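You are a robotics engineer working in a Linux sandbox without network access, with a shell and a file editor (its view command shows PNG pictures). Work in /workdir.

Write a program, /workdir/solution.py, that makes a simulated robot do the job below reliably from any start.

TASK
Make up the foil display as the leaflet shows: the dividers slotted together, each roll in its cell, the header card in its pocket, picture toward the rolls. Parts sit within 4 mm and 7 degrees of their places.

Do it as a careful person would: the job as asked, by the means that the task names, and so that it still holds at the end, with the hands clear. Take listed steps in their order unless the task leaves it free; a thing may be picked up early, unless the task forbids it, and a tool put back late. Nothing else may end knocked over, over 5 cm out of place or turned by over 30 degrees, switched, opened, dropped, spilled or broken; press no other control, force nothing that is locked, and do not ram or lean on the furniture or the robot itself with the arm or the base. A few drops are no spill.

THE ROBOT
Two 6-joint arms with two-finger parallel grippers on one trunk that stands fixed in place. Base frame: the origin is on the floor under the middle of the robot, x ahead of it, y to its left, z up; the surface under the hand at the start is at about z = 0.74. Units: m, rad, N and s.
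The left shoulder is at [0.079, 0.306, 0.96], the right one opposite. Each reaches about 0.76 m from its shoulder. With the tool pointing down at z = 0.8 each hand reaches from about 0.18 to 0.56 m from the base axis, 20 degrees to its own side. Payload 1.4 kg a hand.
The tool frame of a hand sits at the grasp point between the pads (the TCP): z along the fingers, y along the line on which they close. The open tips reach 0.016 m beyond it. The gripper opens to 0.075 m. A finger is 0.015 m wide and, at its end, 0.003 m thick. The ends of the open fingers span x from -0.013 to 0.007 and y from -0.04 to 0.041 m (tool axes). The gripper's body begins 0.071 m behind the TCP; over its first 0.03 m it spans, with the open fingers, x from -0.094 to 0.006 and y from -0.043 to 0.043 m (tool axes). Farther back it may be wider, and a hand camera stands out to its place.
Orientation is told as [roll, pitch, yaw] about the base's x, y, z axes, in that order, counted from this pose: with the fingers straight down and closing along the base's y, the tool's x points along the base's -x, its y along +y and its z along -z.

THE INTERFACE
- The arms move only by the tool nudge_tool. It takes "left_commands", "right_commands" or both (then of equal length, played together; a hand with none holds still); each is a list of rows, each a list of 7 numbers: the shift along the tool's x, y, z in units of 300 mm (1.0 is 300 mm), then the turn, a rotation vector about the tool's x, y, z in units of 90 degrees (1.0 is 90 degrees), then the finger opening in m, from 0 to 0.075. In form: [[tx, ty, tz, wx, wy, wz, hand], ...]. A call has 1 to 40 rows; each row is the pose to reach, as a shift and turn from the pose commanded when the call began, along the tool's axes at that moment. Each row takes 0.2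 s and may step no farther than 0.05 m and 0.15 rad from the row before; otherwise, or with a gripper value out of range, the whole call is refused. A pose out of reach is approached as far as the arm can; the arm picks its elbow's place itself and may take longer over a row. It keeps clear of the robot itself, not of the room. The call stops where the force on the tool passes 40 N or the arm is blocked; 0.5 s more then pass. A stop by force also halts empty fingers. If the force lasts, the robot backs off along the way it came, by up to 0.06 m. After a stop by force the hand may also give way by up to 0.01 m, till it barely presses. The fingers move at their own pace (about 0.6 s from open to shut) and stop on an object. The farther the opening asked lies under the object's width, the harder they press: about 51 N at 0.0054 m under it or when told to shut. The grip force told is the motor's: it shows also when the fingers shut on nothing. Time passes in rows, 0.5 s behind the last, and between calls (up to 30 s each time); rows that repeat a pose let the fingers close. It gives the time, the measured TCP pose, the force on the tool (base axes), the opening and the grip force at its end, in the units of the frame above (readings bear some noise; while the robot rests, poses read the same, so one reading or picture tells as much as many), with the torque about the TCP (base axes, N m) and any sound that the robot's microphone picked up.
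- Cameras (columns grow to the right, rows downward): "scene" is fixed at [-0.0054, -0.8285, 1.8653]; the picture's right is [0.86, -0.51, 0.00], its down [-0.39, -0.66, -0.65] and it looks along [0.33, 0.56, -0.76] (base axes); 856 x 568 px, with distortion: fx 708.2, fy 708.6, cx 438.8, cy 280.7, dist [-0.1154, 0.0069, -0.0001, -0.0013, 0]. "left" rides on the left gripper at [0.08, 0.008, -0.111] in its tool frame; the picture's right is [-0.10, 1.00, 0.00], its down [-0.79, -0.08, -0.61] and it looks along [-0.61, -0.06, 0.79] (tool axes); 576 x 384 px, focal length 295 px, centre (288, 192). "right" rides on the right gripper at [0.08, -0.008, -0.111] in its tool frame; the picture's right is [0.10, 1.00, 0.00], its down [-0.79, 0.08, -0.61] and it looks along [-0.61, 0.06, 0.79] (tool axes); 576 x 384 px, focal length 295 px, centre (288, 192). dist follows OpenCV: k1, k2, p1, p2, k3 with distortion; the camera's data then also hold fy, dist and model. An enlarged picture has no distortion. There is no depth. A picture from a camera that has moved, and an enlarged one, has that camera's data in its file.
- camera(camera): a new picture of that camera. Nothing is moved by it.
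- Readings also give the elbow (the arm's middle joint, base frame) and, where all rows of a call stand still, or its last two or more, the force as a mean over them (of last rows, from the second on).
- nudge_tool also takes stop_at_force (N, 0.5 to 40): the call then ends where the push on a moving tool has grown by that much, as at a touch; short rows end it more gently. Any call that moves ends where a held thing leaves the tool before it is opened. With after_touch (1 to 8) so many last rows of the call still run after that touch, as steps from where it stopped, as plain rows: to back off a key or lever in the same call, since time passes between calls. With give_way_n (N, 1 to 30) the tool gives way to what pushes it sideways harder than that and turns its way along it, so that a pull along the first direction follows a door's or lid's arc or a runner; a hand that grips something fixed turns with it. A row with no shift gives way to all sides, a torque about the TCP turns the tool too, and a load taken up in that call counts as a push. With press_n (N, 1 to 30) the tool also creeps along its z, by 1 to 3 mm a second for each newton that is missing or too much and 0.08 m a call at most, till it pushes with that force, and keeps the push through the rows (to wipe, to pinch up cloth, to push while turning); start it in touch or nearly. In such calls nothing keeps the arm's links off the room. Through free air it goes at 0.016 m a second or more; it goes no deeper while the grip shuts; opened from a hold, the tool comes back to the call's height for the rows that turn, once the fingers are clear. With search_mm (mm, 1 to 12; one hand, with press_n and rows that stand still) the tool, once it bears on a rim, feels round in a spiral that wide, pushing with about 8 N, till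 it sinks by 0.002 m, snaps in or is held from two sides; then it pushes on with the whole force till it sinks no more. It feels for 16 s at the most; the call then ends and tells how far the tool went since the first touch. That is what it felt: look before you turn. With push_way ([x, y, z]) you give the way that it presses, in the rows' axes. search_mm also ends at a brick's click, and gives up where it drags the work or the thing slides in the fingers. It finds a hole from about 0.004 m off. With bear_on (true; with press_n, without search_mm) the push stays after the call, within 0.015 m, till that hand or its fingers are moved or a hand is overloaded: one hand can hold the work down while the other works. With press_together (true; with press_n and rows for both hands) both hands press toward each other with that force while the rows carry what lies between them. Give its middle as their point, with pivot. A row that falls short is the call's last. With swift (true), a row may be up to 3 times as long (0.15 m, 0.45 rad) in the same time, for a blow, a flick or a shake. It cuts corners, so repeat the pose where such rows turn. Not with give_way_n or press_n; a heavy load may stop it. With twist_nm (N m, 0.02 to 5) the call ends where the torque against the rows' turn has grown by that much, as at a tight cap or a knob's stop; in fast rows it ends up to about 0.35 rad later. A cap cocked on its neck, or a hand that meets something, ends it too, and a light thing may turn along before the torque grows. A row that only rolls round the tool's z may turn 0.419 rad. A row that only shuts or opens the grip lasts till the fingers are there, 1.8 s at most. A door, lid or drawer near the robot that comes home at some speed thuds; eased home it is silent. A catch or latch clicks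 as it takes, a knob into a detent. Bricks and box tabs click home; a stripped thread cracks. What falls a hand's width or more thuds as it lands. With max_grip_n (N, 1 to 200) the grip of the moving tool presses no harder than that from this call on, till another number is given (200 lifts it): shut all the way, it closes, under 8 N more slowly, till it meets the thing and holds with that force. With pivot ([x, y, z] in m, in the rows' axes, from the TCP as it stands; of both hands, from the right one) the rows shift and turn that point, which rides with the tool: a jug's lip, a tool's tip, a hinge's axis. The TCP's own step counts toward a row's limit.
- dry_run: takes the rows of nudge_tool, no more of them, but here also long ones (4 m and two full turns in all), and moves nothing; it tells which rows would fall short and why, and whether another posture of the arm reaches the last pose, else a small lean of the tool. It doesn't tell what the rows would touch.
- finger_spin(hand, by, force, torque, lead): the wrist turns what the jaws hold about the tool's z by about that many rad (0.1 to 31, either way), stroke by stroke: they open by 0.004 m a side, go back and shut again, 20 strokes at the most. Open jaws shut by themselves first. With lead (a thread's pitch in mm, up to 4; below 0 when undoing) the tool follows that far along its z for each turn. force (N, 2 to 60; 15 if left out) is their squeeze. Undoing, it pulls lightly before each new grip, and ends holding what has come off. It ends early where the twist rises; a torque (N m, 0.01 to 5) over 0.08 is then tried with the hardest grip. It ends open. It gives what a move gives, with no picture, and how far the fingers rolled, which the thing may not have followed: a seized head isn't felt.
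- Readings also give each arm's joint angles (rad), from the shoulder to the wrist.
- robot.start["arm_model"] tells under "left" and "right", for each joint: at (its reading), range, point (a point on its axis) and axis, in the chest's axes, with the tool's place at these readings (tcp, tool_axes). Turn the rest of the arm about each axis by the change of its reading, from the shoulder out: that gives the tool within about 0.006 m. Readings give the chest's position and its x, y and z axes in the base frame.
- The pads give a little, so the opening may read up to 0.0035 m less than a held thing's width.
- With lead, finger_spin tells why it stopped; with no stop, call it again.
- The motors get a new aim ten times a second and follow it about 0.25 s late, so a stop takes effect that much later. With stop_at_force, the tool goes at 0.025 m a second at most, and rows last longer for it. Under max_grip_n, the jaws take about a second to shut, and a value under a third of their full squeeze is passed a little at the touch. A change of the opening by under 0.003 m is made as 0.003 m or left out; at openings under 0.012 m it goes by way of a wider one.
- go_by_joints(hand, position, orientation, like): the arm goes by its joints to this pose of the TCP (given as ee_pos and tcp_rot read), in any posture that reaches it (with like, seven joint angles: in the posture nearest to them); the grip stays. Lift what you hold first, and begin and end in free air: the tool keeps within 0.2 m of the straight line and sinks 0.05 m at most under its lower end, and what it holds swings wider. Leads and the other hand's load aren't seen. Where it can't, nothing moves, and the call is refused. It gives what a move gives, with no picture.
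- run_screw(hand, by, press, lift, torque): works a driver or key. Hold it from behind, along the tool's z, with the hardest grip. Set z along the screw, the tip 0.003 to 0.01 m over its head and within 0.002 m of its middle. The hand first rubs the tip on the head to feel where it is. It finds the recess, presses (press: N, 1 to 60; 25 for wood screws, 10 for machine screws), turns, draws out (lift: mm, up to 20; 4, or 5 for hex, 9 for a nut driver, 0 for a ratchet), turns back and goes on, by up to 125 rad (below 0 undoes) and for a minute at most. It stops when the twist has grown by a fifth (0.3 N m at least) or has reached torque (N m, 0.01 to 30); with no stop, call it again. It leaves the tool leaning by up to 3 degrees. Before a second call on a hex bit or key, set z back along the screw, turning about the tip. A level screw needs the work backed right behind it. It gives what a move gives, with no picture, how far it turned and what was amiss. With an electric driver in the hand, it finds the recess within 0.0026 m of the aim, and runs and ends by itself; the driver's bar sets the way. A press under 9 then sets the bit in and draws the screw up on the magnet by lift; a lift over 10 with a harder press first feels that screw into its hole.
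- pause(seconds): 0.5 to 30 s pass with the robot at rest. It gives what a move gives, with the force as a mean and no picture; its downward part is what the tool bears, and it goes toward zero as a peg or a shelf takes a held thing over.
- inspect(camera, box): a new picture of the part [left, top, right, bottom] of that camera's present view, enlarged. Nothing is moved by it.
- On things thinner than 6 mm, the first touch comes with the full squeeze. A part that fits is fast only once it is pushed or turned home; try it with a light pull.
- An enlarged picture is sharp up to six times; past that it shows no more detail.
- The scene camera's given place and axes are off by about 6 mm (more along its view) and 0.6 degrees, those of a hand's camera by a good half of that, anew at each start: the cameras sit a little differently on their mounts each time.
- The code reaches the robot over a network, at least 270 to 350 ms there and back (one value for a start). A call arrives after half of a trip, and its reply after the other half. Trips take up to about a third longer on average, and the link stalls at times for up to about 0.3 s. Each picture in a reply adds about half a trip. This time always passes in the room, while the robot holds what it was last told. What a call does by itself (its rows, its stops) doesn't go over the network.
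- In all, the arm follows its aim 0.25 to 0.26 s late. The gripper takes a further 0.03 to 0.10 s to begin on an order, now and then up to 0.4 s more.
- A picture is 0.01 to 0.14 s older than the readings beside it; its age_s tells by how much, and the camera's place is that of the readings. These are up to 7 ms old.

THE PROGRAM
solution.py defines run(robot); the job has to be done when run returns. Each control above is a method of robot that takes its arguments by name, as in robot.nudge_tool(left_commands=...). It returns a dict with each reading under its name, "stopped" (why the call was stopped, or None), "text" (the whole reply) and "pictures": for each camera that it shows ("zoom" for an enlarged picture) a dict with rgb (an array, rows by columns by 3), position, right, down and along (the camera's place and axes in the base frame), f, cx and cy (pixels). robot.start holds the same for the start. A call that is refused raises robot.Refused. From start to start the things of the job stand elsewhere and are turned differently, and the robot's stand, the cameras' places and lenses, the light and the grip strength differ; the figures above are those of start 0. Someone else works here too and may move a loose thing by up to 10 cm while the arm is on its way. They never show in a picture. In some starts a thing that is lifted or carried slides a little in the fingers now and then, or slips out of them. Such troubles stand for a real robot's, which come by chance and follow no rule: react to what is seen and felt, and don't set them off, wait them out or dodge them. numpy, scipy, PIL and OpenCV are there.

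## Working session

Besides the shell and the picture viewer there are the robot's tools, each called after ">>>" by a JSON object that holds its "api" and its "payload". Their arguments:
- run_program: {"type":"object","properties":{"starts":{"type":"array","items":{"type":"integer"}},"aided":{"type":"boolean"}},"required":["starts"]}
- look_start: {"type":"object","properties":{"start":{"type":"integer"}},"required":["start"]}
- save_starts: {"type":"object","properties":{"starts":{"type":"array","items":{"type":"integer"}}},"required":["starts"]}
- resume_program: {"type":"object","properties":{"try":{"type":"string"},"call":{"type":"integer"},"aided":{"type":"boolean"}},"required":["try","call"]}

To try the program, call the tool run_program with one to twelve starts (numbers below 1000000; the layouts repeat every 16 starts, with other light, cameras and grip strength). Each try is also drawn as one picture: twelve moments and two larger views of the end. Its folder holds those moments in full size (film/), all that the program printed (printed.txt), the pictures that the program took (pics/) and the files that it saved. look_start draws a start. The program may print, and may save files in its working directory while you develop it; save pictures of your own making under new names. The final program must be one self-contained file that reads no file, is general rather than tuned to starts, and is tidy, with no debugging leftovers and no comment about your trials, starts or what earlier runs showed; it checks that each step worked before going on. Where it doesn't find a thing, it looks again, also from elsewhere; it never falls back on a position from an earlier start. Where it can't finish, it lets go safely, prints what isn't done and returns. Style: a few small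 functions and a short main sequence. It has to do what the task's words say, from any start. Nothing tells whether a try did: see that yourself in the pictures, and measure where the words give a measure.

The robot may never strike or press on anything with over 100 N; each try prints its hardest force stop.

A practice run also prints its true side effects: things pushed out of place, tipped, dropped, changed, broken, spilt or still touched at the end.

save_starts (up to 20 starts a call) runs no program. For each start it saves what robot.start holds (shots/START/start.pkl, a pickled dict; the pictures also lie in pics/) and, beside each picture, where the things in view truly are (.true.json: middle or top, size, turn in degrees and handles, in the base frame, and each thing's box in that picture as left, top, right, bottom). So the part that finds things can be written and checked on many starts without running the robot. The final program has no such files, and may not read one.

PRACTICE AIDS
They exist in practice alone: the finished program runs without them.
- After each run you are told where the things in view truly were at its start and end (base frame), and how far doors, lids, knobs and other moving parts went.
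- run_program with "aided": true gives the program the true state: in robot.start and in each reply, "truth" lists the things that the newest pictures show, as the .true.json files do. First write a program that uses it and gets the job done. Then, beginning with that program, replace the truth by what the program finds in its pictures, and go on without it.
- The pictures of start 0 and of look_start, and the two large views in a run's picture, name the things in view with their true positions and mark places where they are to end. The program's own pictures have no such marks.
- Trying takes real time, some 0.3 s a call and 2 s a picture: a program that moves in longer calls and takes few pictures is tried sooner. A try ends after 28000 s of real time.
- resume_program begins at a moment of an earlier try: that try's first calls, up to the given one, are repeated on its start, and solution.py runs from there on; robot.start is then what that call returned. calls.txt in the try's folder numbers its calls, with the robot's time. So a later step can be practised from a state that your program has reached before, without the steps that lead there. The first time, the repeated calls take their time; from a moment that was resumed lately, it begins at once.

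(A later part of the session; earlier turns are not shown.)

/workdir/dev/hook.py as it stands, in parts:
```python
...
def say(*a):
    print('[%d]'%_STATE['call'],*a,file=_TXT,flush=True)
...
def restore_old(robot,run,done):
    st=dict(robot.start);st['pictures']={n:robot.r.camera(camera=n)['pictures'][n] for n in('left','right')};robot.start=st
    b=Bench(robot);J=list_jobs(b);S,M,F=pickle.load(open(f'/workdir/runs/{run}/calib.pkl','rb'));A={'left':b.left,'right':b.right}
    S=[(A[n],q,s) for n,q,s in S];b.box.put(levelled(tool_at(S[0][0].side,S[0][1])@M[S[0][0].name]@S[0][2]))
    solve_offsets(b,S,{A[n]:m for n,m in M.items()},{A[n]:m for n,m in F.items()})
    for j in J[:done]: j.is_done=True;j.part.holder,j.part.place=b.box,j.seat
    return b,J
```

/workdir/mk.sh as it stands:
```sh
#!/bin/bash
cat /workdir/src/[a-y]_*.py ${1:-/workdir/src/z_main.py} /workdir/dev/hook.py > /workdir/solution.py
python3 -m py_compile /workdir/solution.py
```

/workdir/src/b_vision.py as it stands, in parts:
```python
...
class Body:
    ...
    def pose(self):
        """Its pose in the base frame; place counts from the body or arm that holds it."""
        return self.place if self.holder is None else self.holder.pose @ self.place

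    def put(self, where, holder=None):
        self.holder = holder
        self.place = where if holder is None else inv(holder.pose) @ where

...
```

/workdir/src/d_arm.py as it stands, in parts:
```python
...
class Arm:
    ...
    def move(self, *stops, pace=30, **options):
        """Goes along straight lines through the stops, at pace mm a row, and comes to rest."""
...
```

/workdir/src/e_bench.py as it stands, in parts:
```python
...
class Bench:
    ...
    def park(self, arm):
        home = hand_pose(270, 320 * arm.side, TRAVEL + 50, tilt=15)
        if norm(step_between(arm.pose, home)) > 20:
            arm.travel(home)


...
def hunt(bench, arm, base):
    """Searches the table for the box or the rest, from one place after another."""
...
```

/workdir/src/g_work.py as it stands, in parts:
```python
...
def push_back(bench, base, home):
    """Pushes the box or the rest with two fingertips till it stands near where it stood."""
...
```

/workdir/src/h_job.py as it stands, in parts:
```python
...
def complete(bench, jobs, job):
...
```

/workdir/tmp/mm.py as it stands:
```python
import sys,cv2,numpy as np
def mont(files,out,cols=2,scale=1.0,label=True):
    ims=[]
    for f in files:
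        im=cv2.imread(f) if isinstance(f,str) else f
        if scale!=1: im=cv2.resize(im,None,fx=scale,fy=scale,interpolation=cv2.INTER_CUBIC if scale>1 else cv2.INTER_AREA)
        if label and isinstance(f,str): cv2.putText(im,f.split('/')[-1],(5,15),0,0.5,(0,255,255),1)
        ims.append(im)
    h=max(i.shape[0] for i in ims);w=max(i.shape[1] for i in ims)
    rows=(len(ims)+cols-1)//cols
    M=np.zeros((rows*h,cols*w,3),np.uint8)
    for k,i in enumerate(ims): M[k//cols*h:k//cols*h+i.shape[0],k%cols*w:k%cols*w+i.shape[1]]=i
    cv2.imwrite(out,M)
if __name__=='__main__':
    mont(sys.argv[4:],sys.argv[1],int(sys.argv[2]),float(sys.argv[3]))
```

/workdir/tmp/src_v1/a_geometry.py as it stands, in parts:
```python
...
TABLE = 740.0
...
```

```bash
cd /workdir && cat src/e_bench.py src/f_plan.py
```

```text
# ---------------------------------------------------------------- the bench

class Bench:
    """The arms and all that is known of the things on the table."""

    def __init__(self, robot):
        self.robot = robot
        self.left, self.right = Arm(robot, "left"), Arm(robot, "right")
        self.box, self.rest, self.card = make_box(), make_rest(), make_card()
        self.dividers = [make_divider(f"divider {index + 1}", index < 2) for index in range(4)]
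        self.rolls = [make_roll(colour) for colour in COLOURS]
        for index, part in enumerate(self.dividers + [self.card]):
            part.holder, part.place = self.rest, pose(45 * index - 90, 0, 6, yaw=-90)
        self.card.place = self.card.place @ pose(roll=2)

    def things(self):
        """Every thing whose pose is known."""
        every = [self.box, self.rest, self.card] + self.dividers + self.rolls
        return [thing for thing in every if getattr(thing.holder or thing, "place", True) is not None]

    def other(self, arm):
        return self.right if arm is self.left else self.left

    def group(self, base):
        """A base with the parts that stand in it, each with its place."""
        parts = self.dividers + self.rolls + [self.card]
        return [(base, np.eye(4))] + [(part, part.place) for part in parts if part.holder is base]

    def scene(self, *without):
        return [(thing, thing.pose) for thing in self.things() if thing not in without]

    def look(self, arm, points=None, window=None):
        """A picture by that arm's camera, enlarged on the points or on a window of pixels."""
        camera = arm.pose @ arm.mount
        if points is not None:
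            seen = apply(inv(camera), points)
            pixels = arm.focal * seen[:, :2] / np.maximum(seen[:, 2:], 1) + arm.centre
            low = np.clip(pixels.min(0) - 15, 0, [480, 320])
            window = np.r_[low, np.clip(pixels.max(0) + 15, low + [96, 64], [576, 384])]
        if window is None:
            picture = self.robot.camera(camera=arm.name)["pictures"][arm.name]
        else:
            picture = self.robot.inspect(camera=arm.name, box=[int(edge) for edge in window])["pictures"]["zoom"]
        return View(picture, camera, self.left.hulls() + self.right.hulls())

    def park(self, arm):
        home = hand_pose(270, 320 * arm.side, TRAVEL + 50, tilt=15)
        if norm(step_between(arm.pose, home)) > 20:
            arm.travel(home)


def match(bench, view, base, guess, doubt, **options):
    """Fits a thing, with the flat parts that stand in it, to a view; rolls have too much play to count."""
    group = [(body, place) for body, place in bench.group(base) if body is base or not body.is_round]
    others = [] if base.place is None else bench.scene(*dict(group))
    return fit([view], group, guess, doubt, [(body, guess @ inv(base.pose) @ at) for body, at in others], **options)


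def sight(bench, view, thing, guess, doubt):
    """Where the view shows a thing that should be near the guess."""
    where, share = match(bench, view, thing, guess, doubt)
    if share < 0.5:
        raise Trouble(f"the {thing.name} is not where it was")
    return where


def hunt(bench, arm, base):
    """Searches the table for the box or the rest, from one place after another."""
    across = 0 if base is bench.box else 250
    places = [(x, y + across) for x, y in ((480, 0), (390, 0), (560, 0), (450, 110), (450, -110))]
    arm.opening = 75
    for x, y in places if base.place is None else [base.pose[:2, 3]] + places:
        target = np.array([x, y, TABLE + 20])
        arm.travel(arm.vantage(target, 440, arm.azimuth(target), 15))
        view = bench.look(arm)
        guess, score = search(view, bench.group(base), (270, 700, across - 200, across + 200), range(-64, 65, 8))
        if score > 0.45:
            where, share = max((match(bench, view, base, start, (12, 12, 15, 4, 4, 5), enough=0.8)
                                for start in (guess, guess @ pose(yaw=-90 * np.sign(bearing(guess[:, 0]))))),
                               key=lambda result: result[1])
            if share > 0.55:
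                return base.put(where)
    raise Trouble(f"the {base.name} is not to be seen")


def find_fingertips(views, mount):
    """The rays to the two open fingertips, which are what stays dark in all of the views."""
    grey, rays = np.max([view.rgb.mean(2) for view in views], 0), []
    for centre in views[0].pixels(apply(inv(mount), FINGERTIPS)):
        grid = centre + np.stack(np.meshgrid(*[np.arange(-40, 40, 0.25)] * 2), -1)
        patch = np.uint8(sample(grey, grid))
        labels = cv2.connectedComponents(cv2.threshold(patch, 0, 1, cv2.THRESH_BINARY_INV | cv2.THRESH_OTSU)[1])[1]
        rows, columns = np.nonzero(labels == np.bincount(labels[labels > 0]).argmax())
        apex = grid[rows, columns][rows < rows.min() + 12].mean(0)
        rays.append(views[0].rays(apex))
    return np.array(rays)


def solve_offsets(bench, sightings, mounts, fingertips):
    """Sets the joint offsets, camera mounts and box pose that best explain the sightings; gives the worst miss."""
    first = bench.box.pose

    def misses(values):
        bench.box.put(pose(*(first[:2, 3] + 50 * values[:2]), TABLE, bearing(first[:, 0]) + 10 * values[2]))
        rows = []
        for arm, own in zip(mounts, values[3:].reshape(-1, 12)):
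            arm.offsets = own[:6] * [2, 2, 2, 4, 3, 3]
            arm.mount = mounts[arm] @ from_step(own[6:] * [3, 3, 5, 0.35, 0.35, 0.35])
            if arm in fingertips:
                seen = apply(inv(arm.mount), FINGERTIPS)
                rows.append((seen / seen[:, 2:] - fingertips[arm]).ravel() / 0.002)
        for arm, angles, seen in sightings:
            where = tool_at(arm.side, angles + arm.offsets) @ arm.mount @ seen
            rows.append(step_between(bench.box.pose, where) / [1, 1, 1, 0.3, 0.3, 0.3])
        return np.concatenate([values] + rows)

    values = least_squares(misses, np.zeros(3 + 12 * len(mounts)), ftol=1e-3).x
    return np.abs(misses(values)[len(values):]).max()


def calibrate(bench):
    """Learns where the hands truly are by looking at the box from many postures."""
    mounts = {arm: arm.mount for arm in (bench.right, bench.left)}
    for _ in range(3):
        sightings, fingertips = [], {}
        for arm, other in itertools.permutations(mounts):
            bench.park(other)
            hunt(bench, arm, bench.box)
            views = []
            for turn, tilt, distance in ((0, 25, 420), (45, 20, 360), (40, 5, 330), (0, 40, 420), (0, 5, 330),
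                                         (-50, 5, 330), (-35, 25, 380)):
                target = bench.box.pose[:3, 3] + [0, 0, 20]
                arm.go(arm.vantage(target, distance, arm.azimuth(target) + turn * arm.side, tilt))
                views.append(bench.look(arm, window=(144, 0, 432, 192)))
                where, share = fit(views[-1:], bench.group(bench.box), bench.box.pose, (12, 12, 12, 3, 3, 3),
                                   enough=0.8, tries=16)
                if share > 0.65:
                    sightings.append((arm, arm.angles, inv(views[-1].camera) @ where))
                    solve_offsets(bench, sightings, mounts, fingertips)
            fingertips[arm] = find_fingertips(views, mounts[arm])
        enough = all(sum(sighting[0] is arm for sighting in sightings) >= 4 for arm in mounts)
        if enough and solve_offsets(bench, sightings, mounts, fingertips) < 8:
            return
    raise Trouble("the hands could not be calibrated")



def look_around(bench, near):
    """Views of the table from one place after another, the nearest first."""
    places = ((400, -200), (540, -150), (540, -330), (330, -330), (330, -80), (580, 0), (450, -450), (380, 130), (500, 270))
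    for x, y in sorted(places, key=lambda place: norm(np.subtract(place, near))):
        yield view_of(bench, np.array([x, y, TABLE + 64]), 380)


def view_of(bench, target, distance, turn=0):
    """A view of the target by the hand on whose side it lies."""
    arm = bench.left if target[1] > 40 else bench.right
    bench.park(bench.other(arm))
    arm.opening = 75
    arm.travel(arm.vantage(target, distance, arm.azimuth(target) + turn, 10 + abs(turn) / 3))
    return bench.look(arm)


def survey(bench):
    """Finds the rolls that stand on the table."""
    best = {roll: 0.15 for roll in bench.rolls if roll.holder is None}
    for roll in best:
        roll.put(None)
    for view in itertools.islice(look_around(bench, (430, -220)), 7):
        for roll, (score, where) in zip(bench.rolls, spot_rolls(view, (230, 800, -520, 160))):
            if score > best.get(roll, np.inf):
                best[roll] = score
                roll.put(where)
        if min(best.values(), default=1) > 0.45:
            return


def seek(bench, part, near):
    """Finds a part however it lies: first by its colour, then by its edges as seen from two sides."""
    part.put(None)
    tried = []
    for view in look_around(bench, near):
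        for spot in stray_spots(view, stray_colour(view, part, bench.scene())):
            if all(norm(spot - old) > 50 for old in tried):
                tried.append(spot)
                views = [view_of(bench, spot, 300, turn) for turn in (-40, 40)]
                colours = [stray_colour(view, part, bench.scene()) for view in views]
                where, share = max((fit(views, [(part, pose(*-part.middle))], guess @ pose(*part.middle),
                                        (5, 5, 5, 8, 8, 8), bench.scene(), tries=4)
                                    for guess in stray_poses(views, colours, part, spot)), key=lambda result: result[1])
                say('seek', part.name, spot, '%.2f' % share, where[:3, 3], where[:3, 2] * 10, truth(part.name.split()[0]))
                if share > 0.5:
                    return part.put(where @ pose(*-part.middle))


def find(bench, arm, base):
    """Takes a new look at the box or the rest, near where it is thought to be."""
    target = base.pose[:3, 3] + [0, 0, 20]
    arm.opening = 75
    arm.travel(arm.vantage(target, 380, arm.azimuth(target), 20))
    view = bench.look(arm, apply(base.pose, 1.5 * base.corners))
    where = sight(bench, view, base, base.pose, (12, 12, 5, 1.5, 1.5, 6))
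    base.put(levelled(where))
    view.camera = base.pose @ inv(where) @ view.camera
    return view


# ---------------------------------------------------------------- planning

ROLL_OPENING, ROLL_GRIP, CARD_GRIP = 54, 37, 105


def fingers_at(x, y, z, yaw=0, tilt=20):
    """The tool pose that has its fingertips at this point."""
    return hand_pose(x, y, z, yaw, tilt) @ pose(z=-16)


class Job:
    """How a part goes into the box.

    seat is its pose in the box, grip the tool's pose on the part, and way the poses, counted
    from the seat, that it passes through from just above the opening to where it is let go.
    """

    def __init__(self, part, arm, seat, grip, way):
        self.part, self.arm, self.seat, self.grip, self.way = part, arm, seat, grip, way
        self.is_done = False

    def can_seat(self, box, span=503):
        tool = box @ self.seat @ self.grip
        return all(self.arm.reaches(pose(z=lift) @ tool, span) for lift in (0, self.way[0][2, 3] + 20))


def list_jobs(bench):
    """The leaflet's steps."""
    jobs = []
    for index, divider in enumerate(bench.dividers):
        aside = PITCH / 2 * (-1) ** index
        seat = pose(MIDDLE + aside, 0, FLOOR, yaw=-90) if index < 2 else pose(MIDDLE, -aside, FLOOR)
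        leaning = pose(-60.5, pitch=-4) @ pose(62)
        way = [pose(z=35 if index < 2 else 41) @ leaning, pose(z=27) @ leaning, pose(-3, z=26) @ leaning, pose(z=-1)]
        jobs.append(Job(divider, bench.left, seat, fingers_at(0, 0, 18), way))
    for index, roll in enumerate(bench.rolls):
        seat = pose(MIDDLE + PITCH * (1 - index // 3), PITCH * (1 - index % 3), FLOOR, yaw=45)
        jobs.append(Job(roll, bench.right, seat, fingers_at(0, 0, ROLL_GRIP), [pose(z=43), pose(z=31), pose(z=21)]))
    way = [pose(0, -2, 43), pose(0, -2, 35.5), pose(0, 2.5, 35), pose(0, 2, 24), pose(z=-1)]
    return jobs + [Job(bench.card, bench.left, pose(64.8, 0, FLOOR, yaw=-90), fingers_at(0, 0, CARD_GRIP, tilt=25), way)]


def above(thing, where, grip, gap):
    """The gripping pose, raised till the fingertips are gap above the top of a thing that stands there."""
    depth = apply(where, thing.corners)[:, 2].max() - apply(where @ grip, [0, 0, 16])[2]
    return pose(z=depth + gap) @ where @ grip


def can_take(arm, thing, where, grip, span=503):
    return arm.reaches(where @ grip, span) and arm.reaches(above(thing, where, grip, 20), span)


def outline(thing, where):
    """Points along the edges of a thing's bulk, if it stood there."""
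    return apply(where, np.vstack([np.linspace(a, b, 15) for a, b in itertools.combinations(thing.corners, 2)]))


def plan_rest(bench, job):
    """The place, along its own length, to which the rest has to be drawn for the card to be in reach."""
    for pull, tilt in sorted(itertools.product(range(0, 200, 10), (25, 20, 10, 0)), key=lambda p: p[0] - 3 * p[1]):
        where, job.grip = levelled(bench.rest.pose) @ pose(-pull), fingers_at(0, 0, CARD_GRIP, tilt=tilt)
        on_table = apply(where, bench.rest.corners)[:, 0].min() > 225
        if on_table and can_take(job.arm, job.part, where @ job.part.place, job.grip, 490):
            return where
    raise Trouble("the header card cannot be brought within reach")


def plan_box(bench, jobs):
    """The nearest free place for the box at which all these jobs are in reach."""
    start = levelled(bench.box.pose)
    others = [thing for thing in [bench.rest] + bench.rolls if thing.holder is None and thing.place is not None]
    room = [min(20, thing.distance(outline(bench.box, start)) - 2) for thing in others]
    moves = itertools.product(range(-240, 61, 10), range(-120, 201, 10), range(-20, 61, 5))
    for x, y, turn in sorted(moves, key=lambda move: norm(np.multiply(move, [1, 1, 2]))):
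        where = pose(x, y) @ start @ pose(yaw=turn)
        if where[0, 3] > 340 and all(job.can_seat(where, 488) for job in reversed(jobs)):
            swept = np.vstack([outline(bench.box, between(start, where, share)) for share in np.linspace(0, 1, 7)])
            if all(thing.distance(swept) > gap for thing, gap in zip(others, room)):
                return where
    raise Trouble("the box cannot be brought within reach")


def hand_points(opening):
    return np.vstack([np.linspace(a, b, 7) for hull in hand_hulls(opening) for a, b in itertools.combinations(hull, 2)])


def room_for(points, things):
    """How far, up to 10 mm, the points stay from the things and the table."""
    near = [thing for thing in things if norm(thing.pose[:2, 3] - points[:, :2].mean(0)) < 280]
    return min([thing.distance(points) for thing in near] + [points[:, 2].min() - TABLE, 10])


def plan_roll(bench, job):
    """Sets the job's grip, and turns the round roll's frame, so that the hand has reach and room."""
    roll, arm, box, hand = job.part, job.arm, levelled(bench.box.pose), hand_points(ROLL_OPENING)
    others, options = [thing for thing in bench.things() if thing is not roll], []
    for tilt in range(20, 56, 5):
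        job.grip = fingers_at(0, 0, ROLL_GRIP, tilt=tilt)
        at_seat = apply(box @ job.seat @ job.way[-1] @ job.grip, hand)
        room = room_for(at_seat, [thing for thing in others if thing.is_round and thing.holder is None])
        for turn in range(-70, 71, 10) if job.can_seat(box, 495) else ():
            where = pose(*roll.pose[:2, 3], TABLE, arm.azimuth(roll.pose[:, 3]) + turn)
            if can_take(arm, roll, where, job.grip, 497):
                merit = min(room, room_for(apply(where @ job.grip, hand), others)) - 0.25 * tilt - 0.04 * abs(turn)
                options.append((merit, job.grip, where))
    if not options:
        raise Trouble(f"the {roll.name} is out of reach")
    _, job.grip, where = max(options, key=lambda option: option[0])
    roll.put(where)


def plan_rescue(bench, roll):
    """The arm, opening and grip with which to take a fallen roll, and the tilt at which it then stands, if any."""
    middle, axis = apply(roll.pose, roll.middle), roll.pose[:3, 2] * np.sign(roll.pose[2, 2])
    others, options = [thing for thing in bench.things() if thing is not roll], []
    for arm, turn, tilt, along in itertools.product((bench.right, bench.left), range(-112, 113, 4),
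                                                    (-35, -15, 0, 15, 30, 50), (0, 18)):
        tool = hand_pose(*middle + along * axis, arm.azimuth(middle) + turn, tilt) @ pose(z=-11)
        x, y, z = axis @ tool[:3, :3]
        opening = ROLL_OPENING if abs(y) < 0.036 else 75 if abs(y) > 0.995 and not along else None
        if opening and can_take(arm, roll, roll.pose, inv(roll.pose) @ tool, 500):
            upright = (bearing([z, x]) + 90) % 180 - 90
            upright = upright if opening < 75 and -44 < upright < 59 else None
            room = min(room_for(apply(tool, hand_points(opening)), others), 6)
            merit = room + 4 * (upright is not None) - 0.15 * along - 0.01 * abs(turn) - 5 * abs(y) * (opening < 75)
            options.append((merit, arm, opening, inv(roll.pose) @ tool, upright))
    if not options:
        raise Trouble(f"the {roll.name} lies out of reach")
    return max(options, key=lambda option: option[0])[1:]


def plan_set_down(bench, arm, roll, grip, upright):
    """The tool pose that sets a held roll on the nearest roomy spot, upright or else lying."""
    others, hand = [thing for thing in bench.things() if thing is not roll], hand_points(75)
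    tilt = upright
    if upright is None:
        tilt = (bearing(inv(grip)[[2, 0], 2]) % 180 - 90) * (abs(grip[2, 1]) < 0.5)
    options = []
    for x, y, turn in itertools.product(range(310, 500, 30), range(-400, 121, 30), range(-100, 101, 25)):
        tool = hand_pose(x, y, 0, arm.azimuth([x, y]) + turn, tilt)
        tool[2, 3] = TABLE + 2 - apply(tool @ inv(grip), roll.points)[:, 2].min()
        if all(arm.reaches(pose(z=lift) @ tool, 495) for lift in (0, 80)):
            gap = min(min(thing.distance(tool[None, :3, 3]) for thing in others), 75 if upright is not None else 130)
            options.append((gap - 0.1 * norm((tool - roll.pose)[:2, 3]) - 0.05 * abs(turn), tool))
    for _, tool in sorted(options, key=lambda option: -option[0]):
        if room_for(apply(tool, hand), others) > 3:
            return tool
    raise Trouble(f"there is no room to stand the {roll.name} up")
```

```bash
cd /workdir && cat src/g_work.py src/h_job.py src/z_main.py dev/hook.py dev/x7.py
```

```text
# ---------------------------------------------------------------- handling

def carrying_height(thing):
    return TABLE + 150 if thing.is_round else TRAVEL


def hover(arm, thing, grip, opening):
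    arm.opening = opening
    arm.travel(above(thing, thing.pose, grip, 39), carrying_height(thing))


def grasp(bench, arm, thing, grip):
    """Looks at a thing from just above, comes down on it and shuts the fingers."""
    base = thing.holder or thing
    arm.move(pose(z=-12) @ arm.aim, pace=4)
    base.put(sight(bench, bench.look(arm), base, base.pose, (7, 7, 4, 1.5, 1.5, 2)))
    arm.shift(above(thing, thing.pose, grip, 9), pace=3)
    arm.shift(thing.pose @ grip)
    if norm(step_between(arm.pose, thing.pose @ grip)[:3]) > 6:
        raise Trouble(f"the fingers do not get round the {thing.name}")
    arm.grip(0, max_grip_n=30)
    say('grasped', thing.name, 'w %.1f' % arm.width, step_between(thing.pose @ grip, arm.pose))
    if not arm.holds(thing):
        raise Trouble(f"the fingers missed the {thing.name}")


def let_go(arm, opening, rise=35):
    arm.grip(opening)
    arm.move(pose(z=rise) @ arm.aim, pace=8)


def drag(bench, thing, grip, goal):
    """Slides the box or the rest to the goal, holding it by thing."""
    arm, base = bench.left, thing.holder or thing
    hover(arm, thing, grip, 22)
    grasp(bench, arm, thing, grip)
    end = pose(z=1) @ goal @ inv(levelled(base.pose)) @ arm.pose
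    for _ in range(2):
        arm.shift(end, pace=10)
    arm.move(arm.pose)
    let_go(arm, 22)
    base.put(goal)
    find(bench, arm, base)


def turn_to_reach(arm, divider, grip):
    if not can_take(arm, divider, divider.pose, grip):
        divider.place = divider.place @ pose(yaw=180)


def arrange(bench, jobs):
    """Brings the rest and the box within the left arm's reach."""
    jobs = [job for job in jobs if job.arm is bench.left and not job.is_done]
    first, last, span = jobs[0], jobs[-1], 497 if len(jobs) == 5 else 506
    for _ in range(5):
        if not can_take(bench.left, bench.card, levelled(bench.rest.pose) @ bench.card.place, last.grip, span):
            goal = plan_rest(bench, last)
            if norm((goal - bench.rest.pose)[:2, 3]) > 5:
                turn_to_reach(bench.left, first.part, first.grip)
                drag(bench, first.part, first.grip, goal)
        elif not all(job.can_seat(levelled(bench.box.pose), span) for job in jobs):
            drag(bench, bench.box, fingers_at(-48, 64.6, 16, tilt=25), plan_box(bench, jobs))
        else:
            return
    raise Trouble("the box and the rest cannot be brought within reach")


def push_back(bench, base, home):
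    """Pushes the box or the rest with two fingertips till it stands near where it stood."""
    for _ in range(6):
        find(bench, bench.left, base)
        gap = step_between(base.pose, home)
        say('push', base.name, gap)
        if norm(gap[:2]) < 35 and abs(gap[5]) < 22:
            return
        axis = int(abs(gap[1]) > 22)
        way = bearing(np.sign(gap[axis]) * np.eye(2)[axis])
        length, half = abs(gap[axis]), base.corners[:, axis].max()
        goal = base.pose @ pose(*gap[:2] * np.eye(2)[axis], yaw=np.clip(gap[5], -0.2 * length, 0.2 * length))
        height, tilt = (20, 45) if base is bench.box else (11, 20)
        touch = pose(MIDDLE * axis, yaw=way) @ fingers_at(-half - 7, 0, height, tilt=tilt)
        start = base.pose @ pose(yaw=way) @ pose(-15) @ pose(yaw=-way) @ touch
        arms = [arm for arm in (bench.left, bench.right) if arm.reaches(start) and arm.reaches(goal @ touch)]
        if not arms:
            break
        arm = arms[0]
        bench.park(bench.other(arm))
        arm.opening = 50
        arm.travel(pose(z=60) @ start)
        arm.shift(pose(z=20) @ start, pace=8)
        arm.shift(start)
        arm.shift(base.pose @ touch, goal @ touch, pace=6)
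        arm.move(pose(z=60) @ start @ inv(base.pose @ touch) @ arm.pose, pace=8)
        base.put(goal)
        bench.park(arm)
    raise Trouble(f"the {base.name} is not back in its place")


class Watcher:
    """The idle arm, posted to see a seat from the side of the hand that works there.

    The hand that holds the tall card cannot see the box, so the card is watched from two posts.
    """

    def __init__(self, bench, job):
        self.bench, self.job, self.arm = bench, job, bench.other(job.arm)
        self.box = levelled(bench.box.pose)
        seat = self.box @ job.seat
        yaw = bearing(seat[:, 0]) - 90 * self.arm.side
        yaw += np.clip(self.arm.azimuth(seat[:, 3]) - yaw, -15, 15)
        self.posts = [self.take_post(seat, yaw + turn) for turn in ((55, 0) if job.part is bench.card else (0,))]

    def take_post(self, seat, yaw):
        self.arm.opening = 75
        for distance in (430, 470, 510, 550):
            post = self.arm.vantage(seat[:3, 3] + [0, 0, 40], distance, yaw, 28)
            self.arm.travel(post)
            if self.job.arm.has_room([pose(z=z) @ seat @ self.job.grip for z in (self.job.way[0][2, 3] + 35, -5)]):
                break
        return post

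    def views(self):
        """Two views, brought into one frame by the box that both show."""
        bench, box, job, views = self.bench, self.bench.box, self.job, []
        field = np.vstack([corners(-75, 75, -70, 70, 0, 110), apply(job.seat @ job.way[0], job.part.corners)])
        if len(self.posts) == 1:
            views.append(bench.look(job.arm, apply(box.pose, field)))
            box.put(sight(bench, views[0], box, box.pose, (5, 5, 4, 1.5, 1.5, 1.5)))
        self.posts.reverse()
        for post in self.posts:
            if post is not self.posts[0]:
                self.arm.travel(post)
            views.append(bench.look(self.arm, apply(self.box, field)))
            self.box = sight(bench, views[-1], box, self.box, (6, 6, 5, 1.5, 1.5, 1.5))
            views[-1].camera = box.pose @ inv(self.box) @ views[-1].camera
        return views

    def measure(self):
        """Finds how the part sits in the hand."""
        arm, part = self.job.arm, self.job.part
        if not arm.holds(part):
            raise Trouble(f"the {part.name} is not in the hand")
        views, held, others = self.views(), [(part, part.place)], self.bench.scene(part)
        where, share = fit(views, held, arm.pose, (3, 1.5, 3, 1.5, 2, 1.5), others, tries=2)
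        if share < 0.65:
            wider, better = fit(views, held, arm.pose, (7, 2, 7, 2, 12, 2), others, tries=20)
            if better > share + 0.05:
                where, share = wider, better
        if share > 0.35:
            part.put(where @ part.place, arm)


def check_seat(bench, job, views):
    """Marks the job as done if the views show its part at home."""
    part, seat = job.part, bench.box.pose @ job.seat
    where, share = fit(views, [(part, np.eye(4))], seat, (1.5, 1.5, 6, 2, 3, 1), bench.scene(part), enough=0.7)
    say('seat', part.name, '%.2f' % share, step_between(seat, where))
    if share > 0.5:
        part.put(where, bench.box)
        job.is_done = max(miss(part, seat)) < 3.5
    if job.is_done:
        part.place = job.seat


def miss(part, goal):
    """How far a part's foot is from where goal has it: sideways and in height."""
    feet = np.outer([-62, 62], [not part.is_round, 0, 0])
    gaps = apply(inv(goal) @ part.pose, feet) - feet
    return norm(gaps[:, :2], axis=1).max(), np.abs(gaps[:, 2]).max()


def lead(bench, job, *way, pace=4):
    """Moves the held part through poses counted from its seat; gives by how much it stays too high or low."""
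    seat = bench.box.pose @ job.seat
    job.arm.shift(*[seat @ step @ inv(job.part.place) for step in way], pace=pace)
    say('lead', step_between(seat @ way[-1], job.part.pose))
    return miss(job.part, seat @ way[-1])[1]


def steer(bench, job, watcher):
    """Brings the held part to the start of its way, always from above, so that the joints trail alike."""
    start = job.way[0]
    lead(bench, job, pose(z=15) @ start, pace=2)
    watcher.measure()
    lead(bench, job, start, pace=1.5)
    for _ in range(5):
        watcher.measure()
        goal = bench.box.pose @ job.seat @ start
        aside, height = miss(job.part, goal)
        say('steer', job.part.name, '%.1f %.1f' % (aside, height), step_between(goal, job.part.pose), 'grip', step_between(inv(job.grip), job.part.place))
        if aside < 1 and height < 1.6:
            return
        again = between(job.part.pose, goal, 0.75 if aside < 2 else 1) @ inv(job.part.place)
        job.arm.shift(pose(z=14) @ again, again, pace=1.5)


def insert(bench, job, watcher):
    """Leads the held part down into its seat."""
    arm, part = job.arm, job.part
    for _ in range(5):
        steer(bench, job, watcher)
        if lead(bench, job, *job.way[1:-1], pace=1.5) < 4:
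            for _ in range(3):
                lead(bench, job, job.way[-1], pace=3)
                watcher.measure()
                say('down', step_between(bench.box.pose @ job.seat @ job.way[-1], part.pose))
                if miss(part, bench.box.pose @ job.seat @ job.way[-1])[1] < 3.5:
                    return
        clear = bench.box.pose @ job.seat @ pose(z=30) @ job.way[0] @ inv(part.place)
        arm.move(pose(z=20) @ arm.pose, clear, pace=6)
    raise Trouble(f"the {part.name} does not go in")


def stand_up(bench, roll):
    """Takes a fallen roll and stands it on the table, or lays it where that can be done next."""
    arm, opening, grip, upright = plan_rescue(bench, roll)
    goal = plan_set_down(bench, arm, roll, grip, upright)
    say('rescue', arm.name, opening, upright, (roll.pose @ grip)[:3, 3], 'to', goal[:3, 3])
    bench.park(bench.other(arm))
    hover(arm, roll, grip, opening)
    grasp(bench, arm, roll, grip)
    roll.put(None)
    arm.move(pose(z=40) @ arm.aim, pace=6)
    arm.travel(pose(z=40) @ goal, TABLE + 160)
    arm.shift(pose(z=15) @ goal)
    arm.shift(goal, pace=3)
    let_go(arm, opening, 70)
    roll.put(goal @ inv(grip))


def stands(roll):
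    return abs(roll.pose[2, 2]) > 0.97 and apply(roll.pose, roll.middle)[2] < TABLE + 40


def pick_up(bench, job):
    arm, part, grip = job.arm, job.part, job.grip
    if part.place is None:
        raise Trouble(f"the {part.name} is not to be seen")
    if part.is_round:
        for _ in range(2):
            if not stands(part):
                stand_up(bench, part)
        plan_roll(bench, job)
        grip = job.grip
    elif part.holder is bench.rest and part is not bench.card:
        turn_to_reach(arm, part, grip)
        if part is bench.dividers[3]:
            grip = pose(0, 0, 30, roll=6 * np.sign(part.place[0, 1])) @ pose(0, 0, -30) @ grip
    hover(arm, part, grip, ROLL_OPENING if part.is_round else 22)
    grasp(bench, arm, part, grip)
    rise = 45 if part.holder is bench.box else 25
    part.holder, part.place = arm, inv(job.grip)
    arm.move(pose(z=rise) @ arm.aim, pace=6)


def put_in(bench, job):
    arm, part = job.arm, job.part
    watcher = Watcher(bench, job)
    arm.travel(bench.box.pose @ job.seat @ pose(z=30) @ job.way[0] @ job.grip, carrying_height(part))
    insert(bench, job, watcher)
    let_go(arm, 43 if part.is_round else 14, 55 if part is bench.card else 35)
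    part.put(None)
    check_seat(bench, job, watcher.views())


# ---------------------------------------------------------------- the job

def take_stock(bench, job, is_thorough):
    """After a mishap: lifts the hands and finds the things anew."""
    part, near = job.part, job.arm.pose[:2, 3]
    if part.holder is job.arm and not job.arm.holds(part):
        part.put(None)
    for arm in (job.arm, bench.other(job.arm)):
        if part.holder is not arm:
            let_go(arm, min(arm.width + 10, 75) if arm.opening == 0 else arm.opening)
        bench.park(arm)
    idle = bench.other(job.arm)
    hunt(bench, idle, bench.box)
    if part.holder is job.arm:
        return
    if part.holder is not bench.rest:
        check_seat(bench, job, [find(bench, idle, bench.box)])
    if not part.is_round:
        bench.park(idle)
        hunt(bench, bench.left, bench.rest)
    elif not job.is_done:
        part.put(None)
        survey(bench)
    if part.place is None or part.holder is None and is_thorough:
        seek(bench, part, near)


def complete(bench, jobs, job):
    for attempt in range(8):
        try:
            if attempt:
                take_stock(bench, job, attempt % 2 == 0)
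            if job.part.holder is bench.rest:
                arrange(bench, jobs)
            if not job.is_done:
                if job.part.holder is not job.arm:
                    pick_up(bench, job)
                put_in(bench, job)
        except Trouble as trouble:
            print(f"Trying again: {trouble}.")
            say('TROUBLE', trouble)
        if job.is_done:
            return
    raise Trouble(f"the {job.part.name} could not be put in")


def run(robot):
    bench = Bench(robot)
    jobs = list_jobs(bench)
    try:
        calibrate(bench)
        hunt(bench, bench.left, bench.rest)
        homes = [(base, levelled(base.pose)) for base in (bench.rest, bench.box)]
        bench.park(bench.left)
        survey(bench)
        bench.park(bench.right)
        for job in jobs:
            say('JOB', job.part.name)
            complete(bench, jobs, job)
        bench.park(bench.right)
        for base, home in homes:
            push_back(bench, base, home)
    except Trouble as trouble:
        print(f"Stopped: {trouble}.")
    bench.park(bench.left)
    bench.park(bench.right)

# ---- development hooks
import pickle, time, traceback
np.set_printoptions(precision=1,suppress=True,linewidth=200)
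_LOG=[];_TXT=open('log.txt','w');_STATE={'call':0,'truth':{}}
def say(*a):
    print('[%d]'%_STATE['call'],*a,file=_TXT,flush=True)
class _Robot:
    def __init__(s,r): s.r=r;s.start=r.start;s.Refused=r.Refused
    def __getattr__(s,n):
        f=getattr(s.r,n)
        def g(**k):
            _snap();o=f(**k);_STATE['call']+=1
            if o.get('truth'): _STATE['truth']=o['truth']
            if n in('camera','inspect') and 'arms' in _STATE:
                p=list(o['pictures'].values())[0];a=_STATE['arms'][k['camera']]
                d=step_between(a.reading@a._m0,camera_pose(p))
                if norm(d)>2.5: say('  drift',d)
            if 'clock' in o: _STATE['reply']=o
            odd=[l for l in o['text'].split('\n') if n=='nudge_tool' and not l.startswith(('clock','left_','right_','chest','left joints','right joints'))]
            if odd or o.get('stopped'): say('TEXT',o.get('stopped'),odd)
            return o
        return g
_View_init=View.__init__
def _vi(s,picture,camera,hulls):
    _View_init(s,picture,camera,hulls);s.id=len(_LOG)
    _LOG.append(dict(rgb=cv2.imencode('.png',picture['rgb'])[1],f=picture['f'],cx=picture['cx'],cy=picture['cy'],camera=camera,hulls=hulls,truth=_STATE['truth'],call=_STATE['call'],fits=[]))
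View.__init__=_vi
_fit=fit
def fit(views,group,guess,doubt,others=(),**k):
    t=time.time();w,q=_fit(views,group,guess,doubt,others,**k)
    say('fit',group[0][0].name,[v.id for v in views],'q %.2f'%q,'moved',step_between(guess,w),'%.1fs'%(time.time()-t))
    _LOG[views[0].id]['fits'].append(dict(views=[(v.id,v.camera) for v in views],group=[(b.name,p) for b,p in group],guess=guess,doubt=doubt,others=[(b.name,p) for b,p in others],where=w,q=q))
    return w,q
_search=search
def search(*a):
    w,s=_search(*a);say('search',a[1][0][0].name,a[0].id,'%.2f'%s,w[:2,3],'%.0f'%bearing(w[:,0]));return w,s
_solve=solve_offsets
def solve_offsets(bench,sightings,mounts,tips):
    t=time.time();m=_solve(bench,sightings,mounts,tips)
    if len(tips)==2:
        say('calib miss %.1f n %d %.1fs'%(m,len(sightings),time.time()-t),'box',bench.box.pose[:2,3],'%.1f'%bearing(bench.box.pose[:,0]))
        for a in mounts: say('   ',a.name,a.offsets,'mount',(a.mount-mounts[a])[:3,3],step_between(mounts[a],a.mount)[3:])
        pickle.dump(([(a.name,q,s) for a,q,s in sightings],{a.name:m for a,m in mounts.items()},{a.name:t for a,t in tips.items()}),open('calib.pkl','wb'))
    return m
_run=run
def run(robot):
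    try: _run(_Robot(robot))
    except Exception: say(traceback.format_exc());print(traceback.format_exc()[-700:])
    finally: _snap();pickle.dump(_SNAPS,open('states.pkl','wb'));pickle.dump(_LOG,open('views.pkl','wb'));_TXT.close()
_follow=Arm.follow
def _fo(s,goals,**k):
    j0=s.joints.copy();o=_follow(s,goals,**k);m=step_between(goals[-1],s.pose)
    if norm(m[:3])>12 or norm(m[3:])>3.5 or _STATE.get('verbose'):
        j,sp=joints_for(s.side,goals[-1])
        say('  mv',s.name[0],len(goals),'to',goals[-1][:3,3],'miss',s.pose[:3,3]-goals[-1][:3,3],'dj',s.joints+s.offsets-j,'span %.0f'%sp,'F',np.array(_STATE['reply'][s.name+'_ft_force']),'w %.1f'%s.width,*(['j',j-s.offsets] if norm(m[:3])>8 else []))
    return o
Arm.follow=_fo
_Arm_init=Arm.__init__
def _ai(s,robot,name):
    _Arm_init(s,robot,name);s._m0=s.mount.copy();_STATE.setdefault('arms',{})[name]=s
Arm.__init__=_ai
# state snapshots for resuming
_SNAPS={}
def _snap():
    b=_STATE.get('bench');J=_STATE.get('jobs')
    if b is None or J is None: return
    T=[b.box,b.rest,b.card]+b.dividers+b.rolls
    _SNAPS[_STATE['call']]=dict(arms={a.name:(a.offsets.copy(),a.mount.copy(),a.slack,a.opening,a.command) for a in(b.left,b.right)},
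        things={t.name:(t.holder and t.holder.name,t.place) for t in T},jobs=[(j.grip,j.is_done) for j in J])
def restore(robot,run,call):
    st=dict(robot.start);st['pictures']={n:robot.r.camera(camera=n)['pictures'][n] for n in('left','right')};robot.start=st
    b=Bench(robot);J=list_jobs(b);s=pickle.load(open(f'/workdir/runs/{run}/states.pkl','rb'))[call];_STATE['call']=call+2
    T={t.name:t for t in [b.box,b.rest,b.card,b.left,b.right]+b.dividers+b.rolls}
    for a in(b.left,b.right): a.offsets,a.mount,a.slack,a.opening,a.command=s['arms'][a.name]
    for n,(h,p) in s['things'].items(): T[n].holder,T[n].place=T.get(h),p
    for j,(g,d) in zip(J,s['jobs']): j.grip,j.is_done=g,d
    return b,J
_list_jobs=list_jobs
def list_jobs(b):
    _STATE['bench']=b;_STATE['jobs']=_list_jobs(b);return _STATE['jobs']
def truth(*names):
    return [(t['name'][:9],np.round(np.array(t['centre'])*1e3),t['yaw'],t['tilt']) for t in _STATE['truth'] if any(n in t['name'] for n in names)]
def restore_old(robot,run,done):
    st=dict(robot.start);st['pictures']={n:robot.r.camera(camera=n)['pictures'][n] for n in('left','right')};robot.start=st
    b=Bench(robot);J=list_jobs(b);S,M,F=pickle.load(open(f'/workdir/runs/{run}/calib.pkl','rb'));A={'left':b.left,'right':b.right}
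    S=[(A[n],q,s) for n,q,s in S];b.box.put(levelled(tool_at(S[0][0].side,S[0][1])@M[S[0][0].name]@S[0][2]))
    solve_offsets(b,S,{A[n]:m for n,m in M.items()},{A[n]:m for n,m in F.items()})
    for j in J[:done]: j.is_done=True;j.part.holder,j.part.place=b.box,j.seat
    return b,J
def run(robot):
    b,J=restore_old(robot,'024_start8',10)
    b.box.put(pose(419,2,TABLE,3));b.rest.put(pose(373,237,TABLE,-4))
    R=b.right;R.opening=54
    R.grip(0,max_grip_n=30)
    try:
        R.move(pose(z=25)@R.aim,pace=6);R.travel(fingers_at(385,-15,TABLE+135,50,20),890);R.grip(54)
    except Trouble: pass
    take_stock(b,J[10],False)
    for job in J[10:]:
        say('JOB',job.part.name);complete(b,J,job)
    b.park(b.right)
    push_back(b,b.rest,pose(440,233,TABLE,-4));push_back(b,b.box,pose(500,-60,TABLE,-35))
    b.park(b.left);b.park(b.right)
```

```bash
cd /workdir && cat tmp/sh.py tmp/ev.sh tmp/lg.sh tmp/lib.py tmp/v3.py; grep -n "seek\|fit" runs/031_start8/log.txt | head -40
```

```text
from lib import *
V=load(sys.argv[1]);ims=[]
for a in sys.argv[4:]:
    i,k=(a.split(':')+['-1'])[:2]
    if k=='r': ims.append(cv2.resize(cv2.imdecode(V.log[int(i)]['rgb'],1)[:,:,::-1],None,fx=float(sys.argv[3]),fy=float(sys.argv[3]),interpolation=cv2.INTER_AREA))
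    else: ims+=show(V,int(i),int(k),float(sys.argv[3]))
print([im.shape[:2] for im in ims])
mont(ims,'a.png',int(sys.argv[2]))
#!/bin/bash
grep -E "${2:-JOB|TROUBLE|seat|TEXT|seek|rescue|push|Error|mv }" /workdir/runs/$1/log.txt | cut -c1-${3:-170}
#!/bin/bash
sed -n '/calib miss/,$p' /workdir/runs/$1/log.txt | cut -c1-${2:-130} | grep -v '^ ' | grep -v 'fit .*q 0.[789]' | grep -v 'fit .*q 1.0'
import sys,glob,pickle,time
sys.path[:0]=['/workdir/tmp']
for f in sorted(glob.glob('/workdir/src/[a-y]_*.py')): exec(compile(open(f).read(),f,'exec'))
from mm import mont
np.set_printoptions(precision=2,suppress=True,linewidth=170)
def draw(view,group,where,others=(),scale=1.5,im=None):
    if im is None:
        im=cv2.resize(np.uint8(255*(view.rgb[:,:,::-1]/255*(.6+.4*view.free[...,None]))**.8),None,fx=scale,fy=scale,interpolation=cv2.INTER_CUBIC)
    P,uv,n,dc,sure=visible_edges(view,group,where,list(others))
    if len(P):
        off,ok=match_edges(view,uv,n,dc,3)
        for p,o,k,u in zip(uv,off,ok,sure):
            cv2.circle(im,tuple(np.int32(((p+.5)*scale-.5)*16)),16,(0,255,0) if k and abs(o)<1.2 else (255,0,255) if u else (255,150,0),-1,cv2.LINE_AA,4)
    return im
def true_pose(t): return pose(t['centre'][0]*1e3,t['centre'][1]*1e3,TABLE,t['yaw']+90)
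def load(run):
    L=pickle.load(open(f'/workdir/runs/{run}/views.pkl','rb'))
    class V:
        log=L
        def __getitem__(s,i):
            l=L[i];v=View(dict(rgb=cv2.imdecode(l['rgb'],1),f=l['f'],cx=l['cx'],cy=l['cy']),l['camera'],l['hulls']);v.log=l;return v
    return V()
BODY={b.name:b for b in [make_box(),make_rest(),make_card()]+[make_divider(f'divider {i+1}',i<2) for i in range(4)]+[make_roll(c) for c in COLOURS]}
def fitargs(V,i,k=-1):
    f=V.log[i]['fits'][k];vs=[]
    for j,c in f['views']:
        v=V[j];v.camera=c;vs.append(v)
    return vs,[(BODY[n],p) for n,p in f['group']],f['guess'],f['doubt'],[(BODY[n],p) for n,p in f['others']],f['where'],f['q']
def show(V,i,k=-1,scale=1.3):
    vs,g,guess,doubt,o,w,q=fitargs(V,i,k);ims=[]
    for v in vs:
        im=draw(v,g,w,o,scale);cv2.putText(im,'%d %s %.2f'%(i,g[0][0].name,q),(4,16),0,.55,(0,255,255),1);ims.append(im)
    return ims
from lib import *
V=load(sys.argv[1]);ims=[]
for i in map(int,sys.argv[2:]):
    vs,g,guess,doubt,o,w,q=fitargs(V,i,-1)
    w,q=fit(vs,g,w,(3,1.5,3,1.5,2,1.5),o,tries=4);print(i,q)
    for v in vs:
        im=draw(v,g,w,o,2.4);c=np.int32(v.pixels(apply(inv(v.camera)@w@g[0][1],g[0][0].corners)).mean(0)*2.4)
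        x,y=np.clip(c-[170,260],0,None);ims.append(np.ascontiguousarray(im[y:y+520,x:x+340]))
mont(ims,'a.png',4)
5:[12] fit box [0] q 0.84 moved [ 0.1  0.2 -2.2 -0.1 -0.4 -0.6] 0.2s
6:[12] fit box [0] q 0.48 moved [ 5.  -3.5 -5.6  0.3  0.1 -0.7] 1.3s
7:[14] fit box [1] q 0.91 moved [-0.8  1.   2.2  0.   0.3  0.1] 0.2s
8:[14] fit blue roll [1] q 0.17 moved [-0.  -0.  -0.5  0.  -0.4  0. ] 0.3s
10:[35] fit blue roll [10, 11] q 0.27 moved [ 2.5  1.6 -2.2 -0.5 -0.9  0. ] 0.4s
11:[35] fit blue roll [10, 11] q 0.46 moved [  5.5   4.8  -6.4   3.8 -15.3  -0.1] 0.4s
12:[35] fit blue roll [10, 11] q 0.28 moved [ 2.6  1.2 -2.4  0.2  1.1 -0. ] 0.4s
13:[35] fit blue roll [10, 11] q 0.46 moved [  5.2   5.1  -5.9   4.7 -14.4  -0.1] 0.4s
14:[35] seek blue roll [260.6 -50.9 765. ] 0.46 [248.9 -59.1 759. ] [ 6.5  7.5 -1.2] [('blue foil', array([254., -66., 758.]), -49.0, 89)]
19:[63] fit box [20] q 0.85 moved [ 0.3  0.1 -2.  -0.1 -0.5  1.4] 0.2s
20:[63] fit box [20] q 0.52 moved [ 5.  -3.5 -4.2  0.4 -0.   1.4] 1.6s
21:[65] fit box [21] q 0.89 moved [0.  1.  2.2 0.  0.4 0.2] 0.2s
22:[65] fit blue roll [21] q 0.13 moved [-0.   0.  -0.4 -0.1  0.3 -0. ] 0.4s
24:[86] fit blue roll [30, 31] q 0.24 moved [-0.4 -5.2 -3.7 -3.4  4.   0. ] 0.4s
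25:[86] fit blue roll [30, 31] q 0.23 moved [ 0.  -1.6 -1.6  3.   2.5  0. ] 0.4s
26:[86] fit blue roll [30, 31] q 0.29 moved [  6.1   4.8  -2.3  -1.9 -10.   -0. ] 0.4s
27:[86] fit blue roll [30, 31] q 0.29 moved [ 6.7  4.9 -3.9  2.4 -5.5 -0. ] 0.4s
28:[86] seek blue roll [242.7 -71.6 765. ] 0.29 [254.6 -56.7 762.2] [ 4.   8.2 -4.1] [('blue foil', array([254., -66., 758.]), -49.0, 89)]
34:[112] fit box [40] q 0.88 moved [ 0.5  0.7 -2.3 -0.3 -0.4 -0.6] 0.2s
35:[112] fit box [40] q 0.51 moved [ 4.2 -3.3 -4.6  0.4 -0.1 -0.6] 1.6s
36:[114] fit box [41] q 0.90 moved [0.2 1.7 2.4 0.3 0.4 0.3] 0.2s
37:[114] fit blue roll [41] q 0.13 moved [ 0.1  0.1 -1.  -0.2  0.1  0. ] 0.4s
39:[135] fit blue roll [50, 51] q 0.19 moved [ 0.   0.7 -1.5 -8.5 -0.9  0. ] 0.4s
40:[135] fit blue roll [50, 51] q 0.22 moved [-5.4 -4.1 -1.9  1.4 -5.7 -0. ] 0.4s
41:[135] fit blue roll [50, 51] q 0.27 moved [ 7.1  6.   2.8 -8.  -3.6  0. ] 0.4s
42:[135] fit blue roll [50, 51] q 0.25 moved [ 4.6  6.2 -1.8  0.3 -6.6  0. ] 0.4s
43:[135] seek blue roll [243.  -73.2 765. ] 0.27 [255.  -54.8 761.5] [-4.7 -8.   3.7] [('blue foil', array([254., -66., 758.]), -49.0, 89)]
49:[161] fit box [60] q 0.87 moved [ 0.6  1.2 -3.1 -0.1 -0.3 -0.5] 0.2s
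50:[161] fit box [60] q 0.51 moved [ 3.7 -3.4 -5.1  0.3  0.  -0.5] 1.6s
51:[163] fit box [61] q 0.89 moved [0.1 0.7 3.1 0.1 0.2 0.2] 0.2s
52:[163] fit blue roll [61] q 0.14 moved [ 0.1  0.1 -1.2  0.   0.1 -0. ] 0.4s
54:[184] fit blue roll [70, 71] q 0.19 moved [ 1.5  1.2 -1.  -3.5 -1.   0. ] 0.4s
55:[184] fit blue roll [70, 71] q 0.29 moved [-3.1 -2.3 -3.   3.9  4.8 -0. ] 0.4s
56:[184] fit blue roll [70, 71] q 0.16 moved [-0.5  0.7 -1.4 -5.1 -2.8 -0. ] 0.4s
57:[184] fit blue roll [70, 71] q 0.29 moved [-5.6 -3.1 -2.4 -0.1  4.4 -0. ] 0.4s
58:[184] seek blue roll [243.4 -73.6 765. ] 0.29 [253.1 -55.3 760. ] [ 4.9  8.1 -3.4] [('blue foil', array([254., -66., 758.]), -49.0, 89)]
64:[210] fit box [80] q 0.87 moved [ 0.9  1.2 -2.5 -0.2 -0.4 -0.5] 0.2s
65:[210] fit box [80] q 0.51 moved [ 4.  -2.9 -5.1  0.3 -0.1 -0.5] 1.6s
66:[212] fit box [81] q 0.91 moved [-0.3  0.2  2.5  0.1  0.3  0.1] 0.2s
67:[212] fit blue roll [81] q 0.15 moved [-0.1  0.  -0.6 -0.1 -0.3  0. ] 0.4s
```

```bash
cd /workdir && cat > dev/x8.py <<'EOF'
def run(robot):
    b,J=restore_old(robot,'024_start8',10)
    b.box.put(pose(419,2,TABLE,3));b.rest.put(pose(373,237,TABLE,-4))
    R=b.right;R.opening=54
    R.move(pose(z=50)@R.aim,pace=6);b.park(R);b.park(b.left)
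    hunt(b,b.left,b.box);hunt(b,b.left,b.rest)
    for job in J[10:13]: job.is_done=True
    for job in J[13:]:
        say('JOB',job.part.name);complete(b,J,job)
    b.park(b.right)
    push_back(b,b.rest,pose(440,233,TABLE,-4));push_back(b,b.box,pose(500,-20,TABLE,-25))
    b.park(b.left);b.park(b.right)
EOF
./mk.sh dev/x8.py; cd tmp; python3 sh.py 031_start8 2 1.0 10:1 30:2; grep -n "box\|rest" ../runs/024_start8/log.txt | head -5
```

```text
[(384, 576), (384, 576), (384, 576), (384, 576)]
1:[3] search box 0 0.74 [468. -14.] -11
2:[3] fit box [0] q 0.96 moved [-5.5 -4.3  7.4 -0.4 -2.4 -2.4] 0.0s
3:[3] fit box [0] q 0.54 moved [ 0.3  9.9  7.6 -2.3  0.5 -2.4] 0.3s
4:[5] fit box [1] q 0.93 moved [ 0.3 -0.8  1.4  0.1  0.  -0.6] 0.0s
5:[7] fit box [2] q 0.92 moved [-5.1  5.3  2.5 -0.  -0.5  0.4] 0.0s
```

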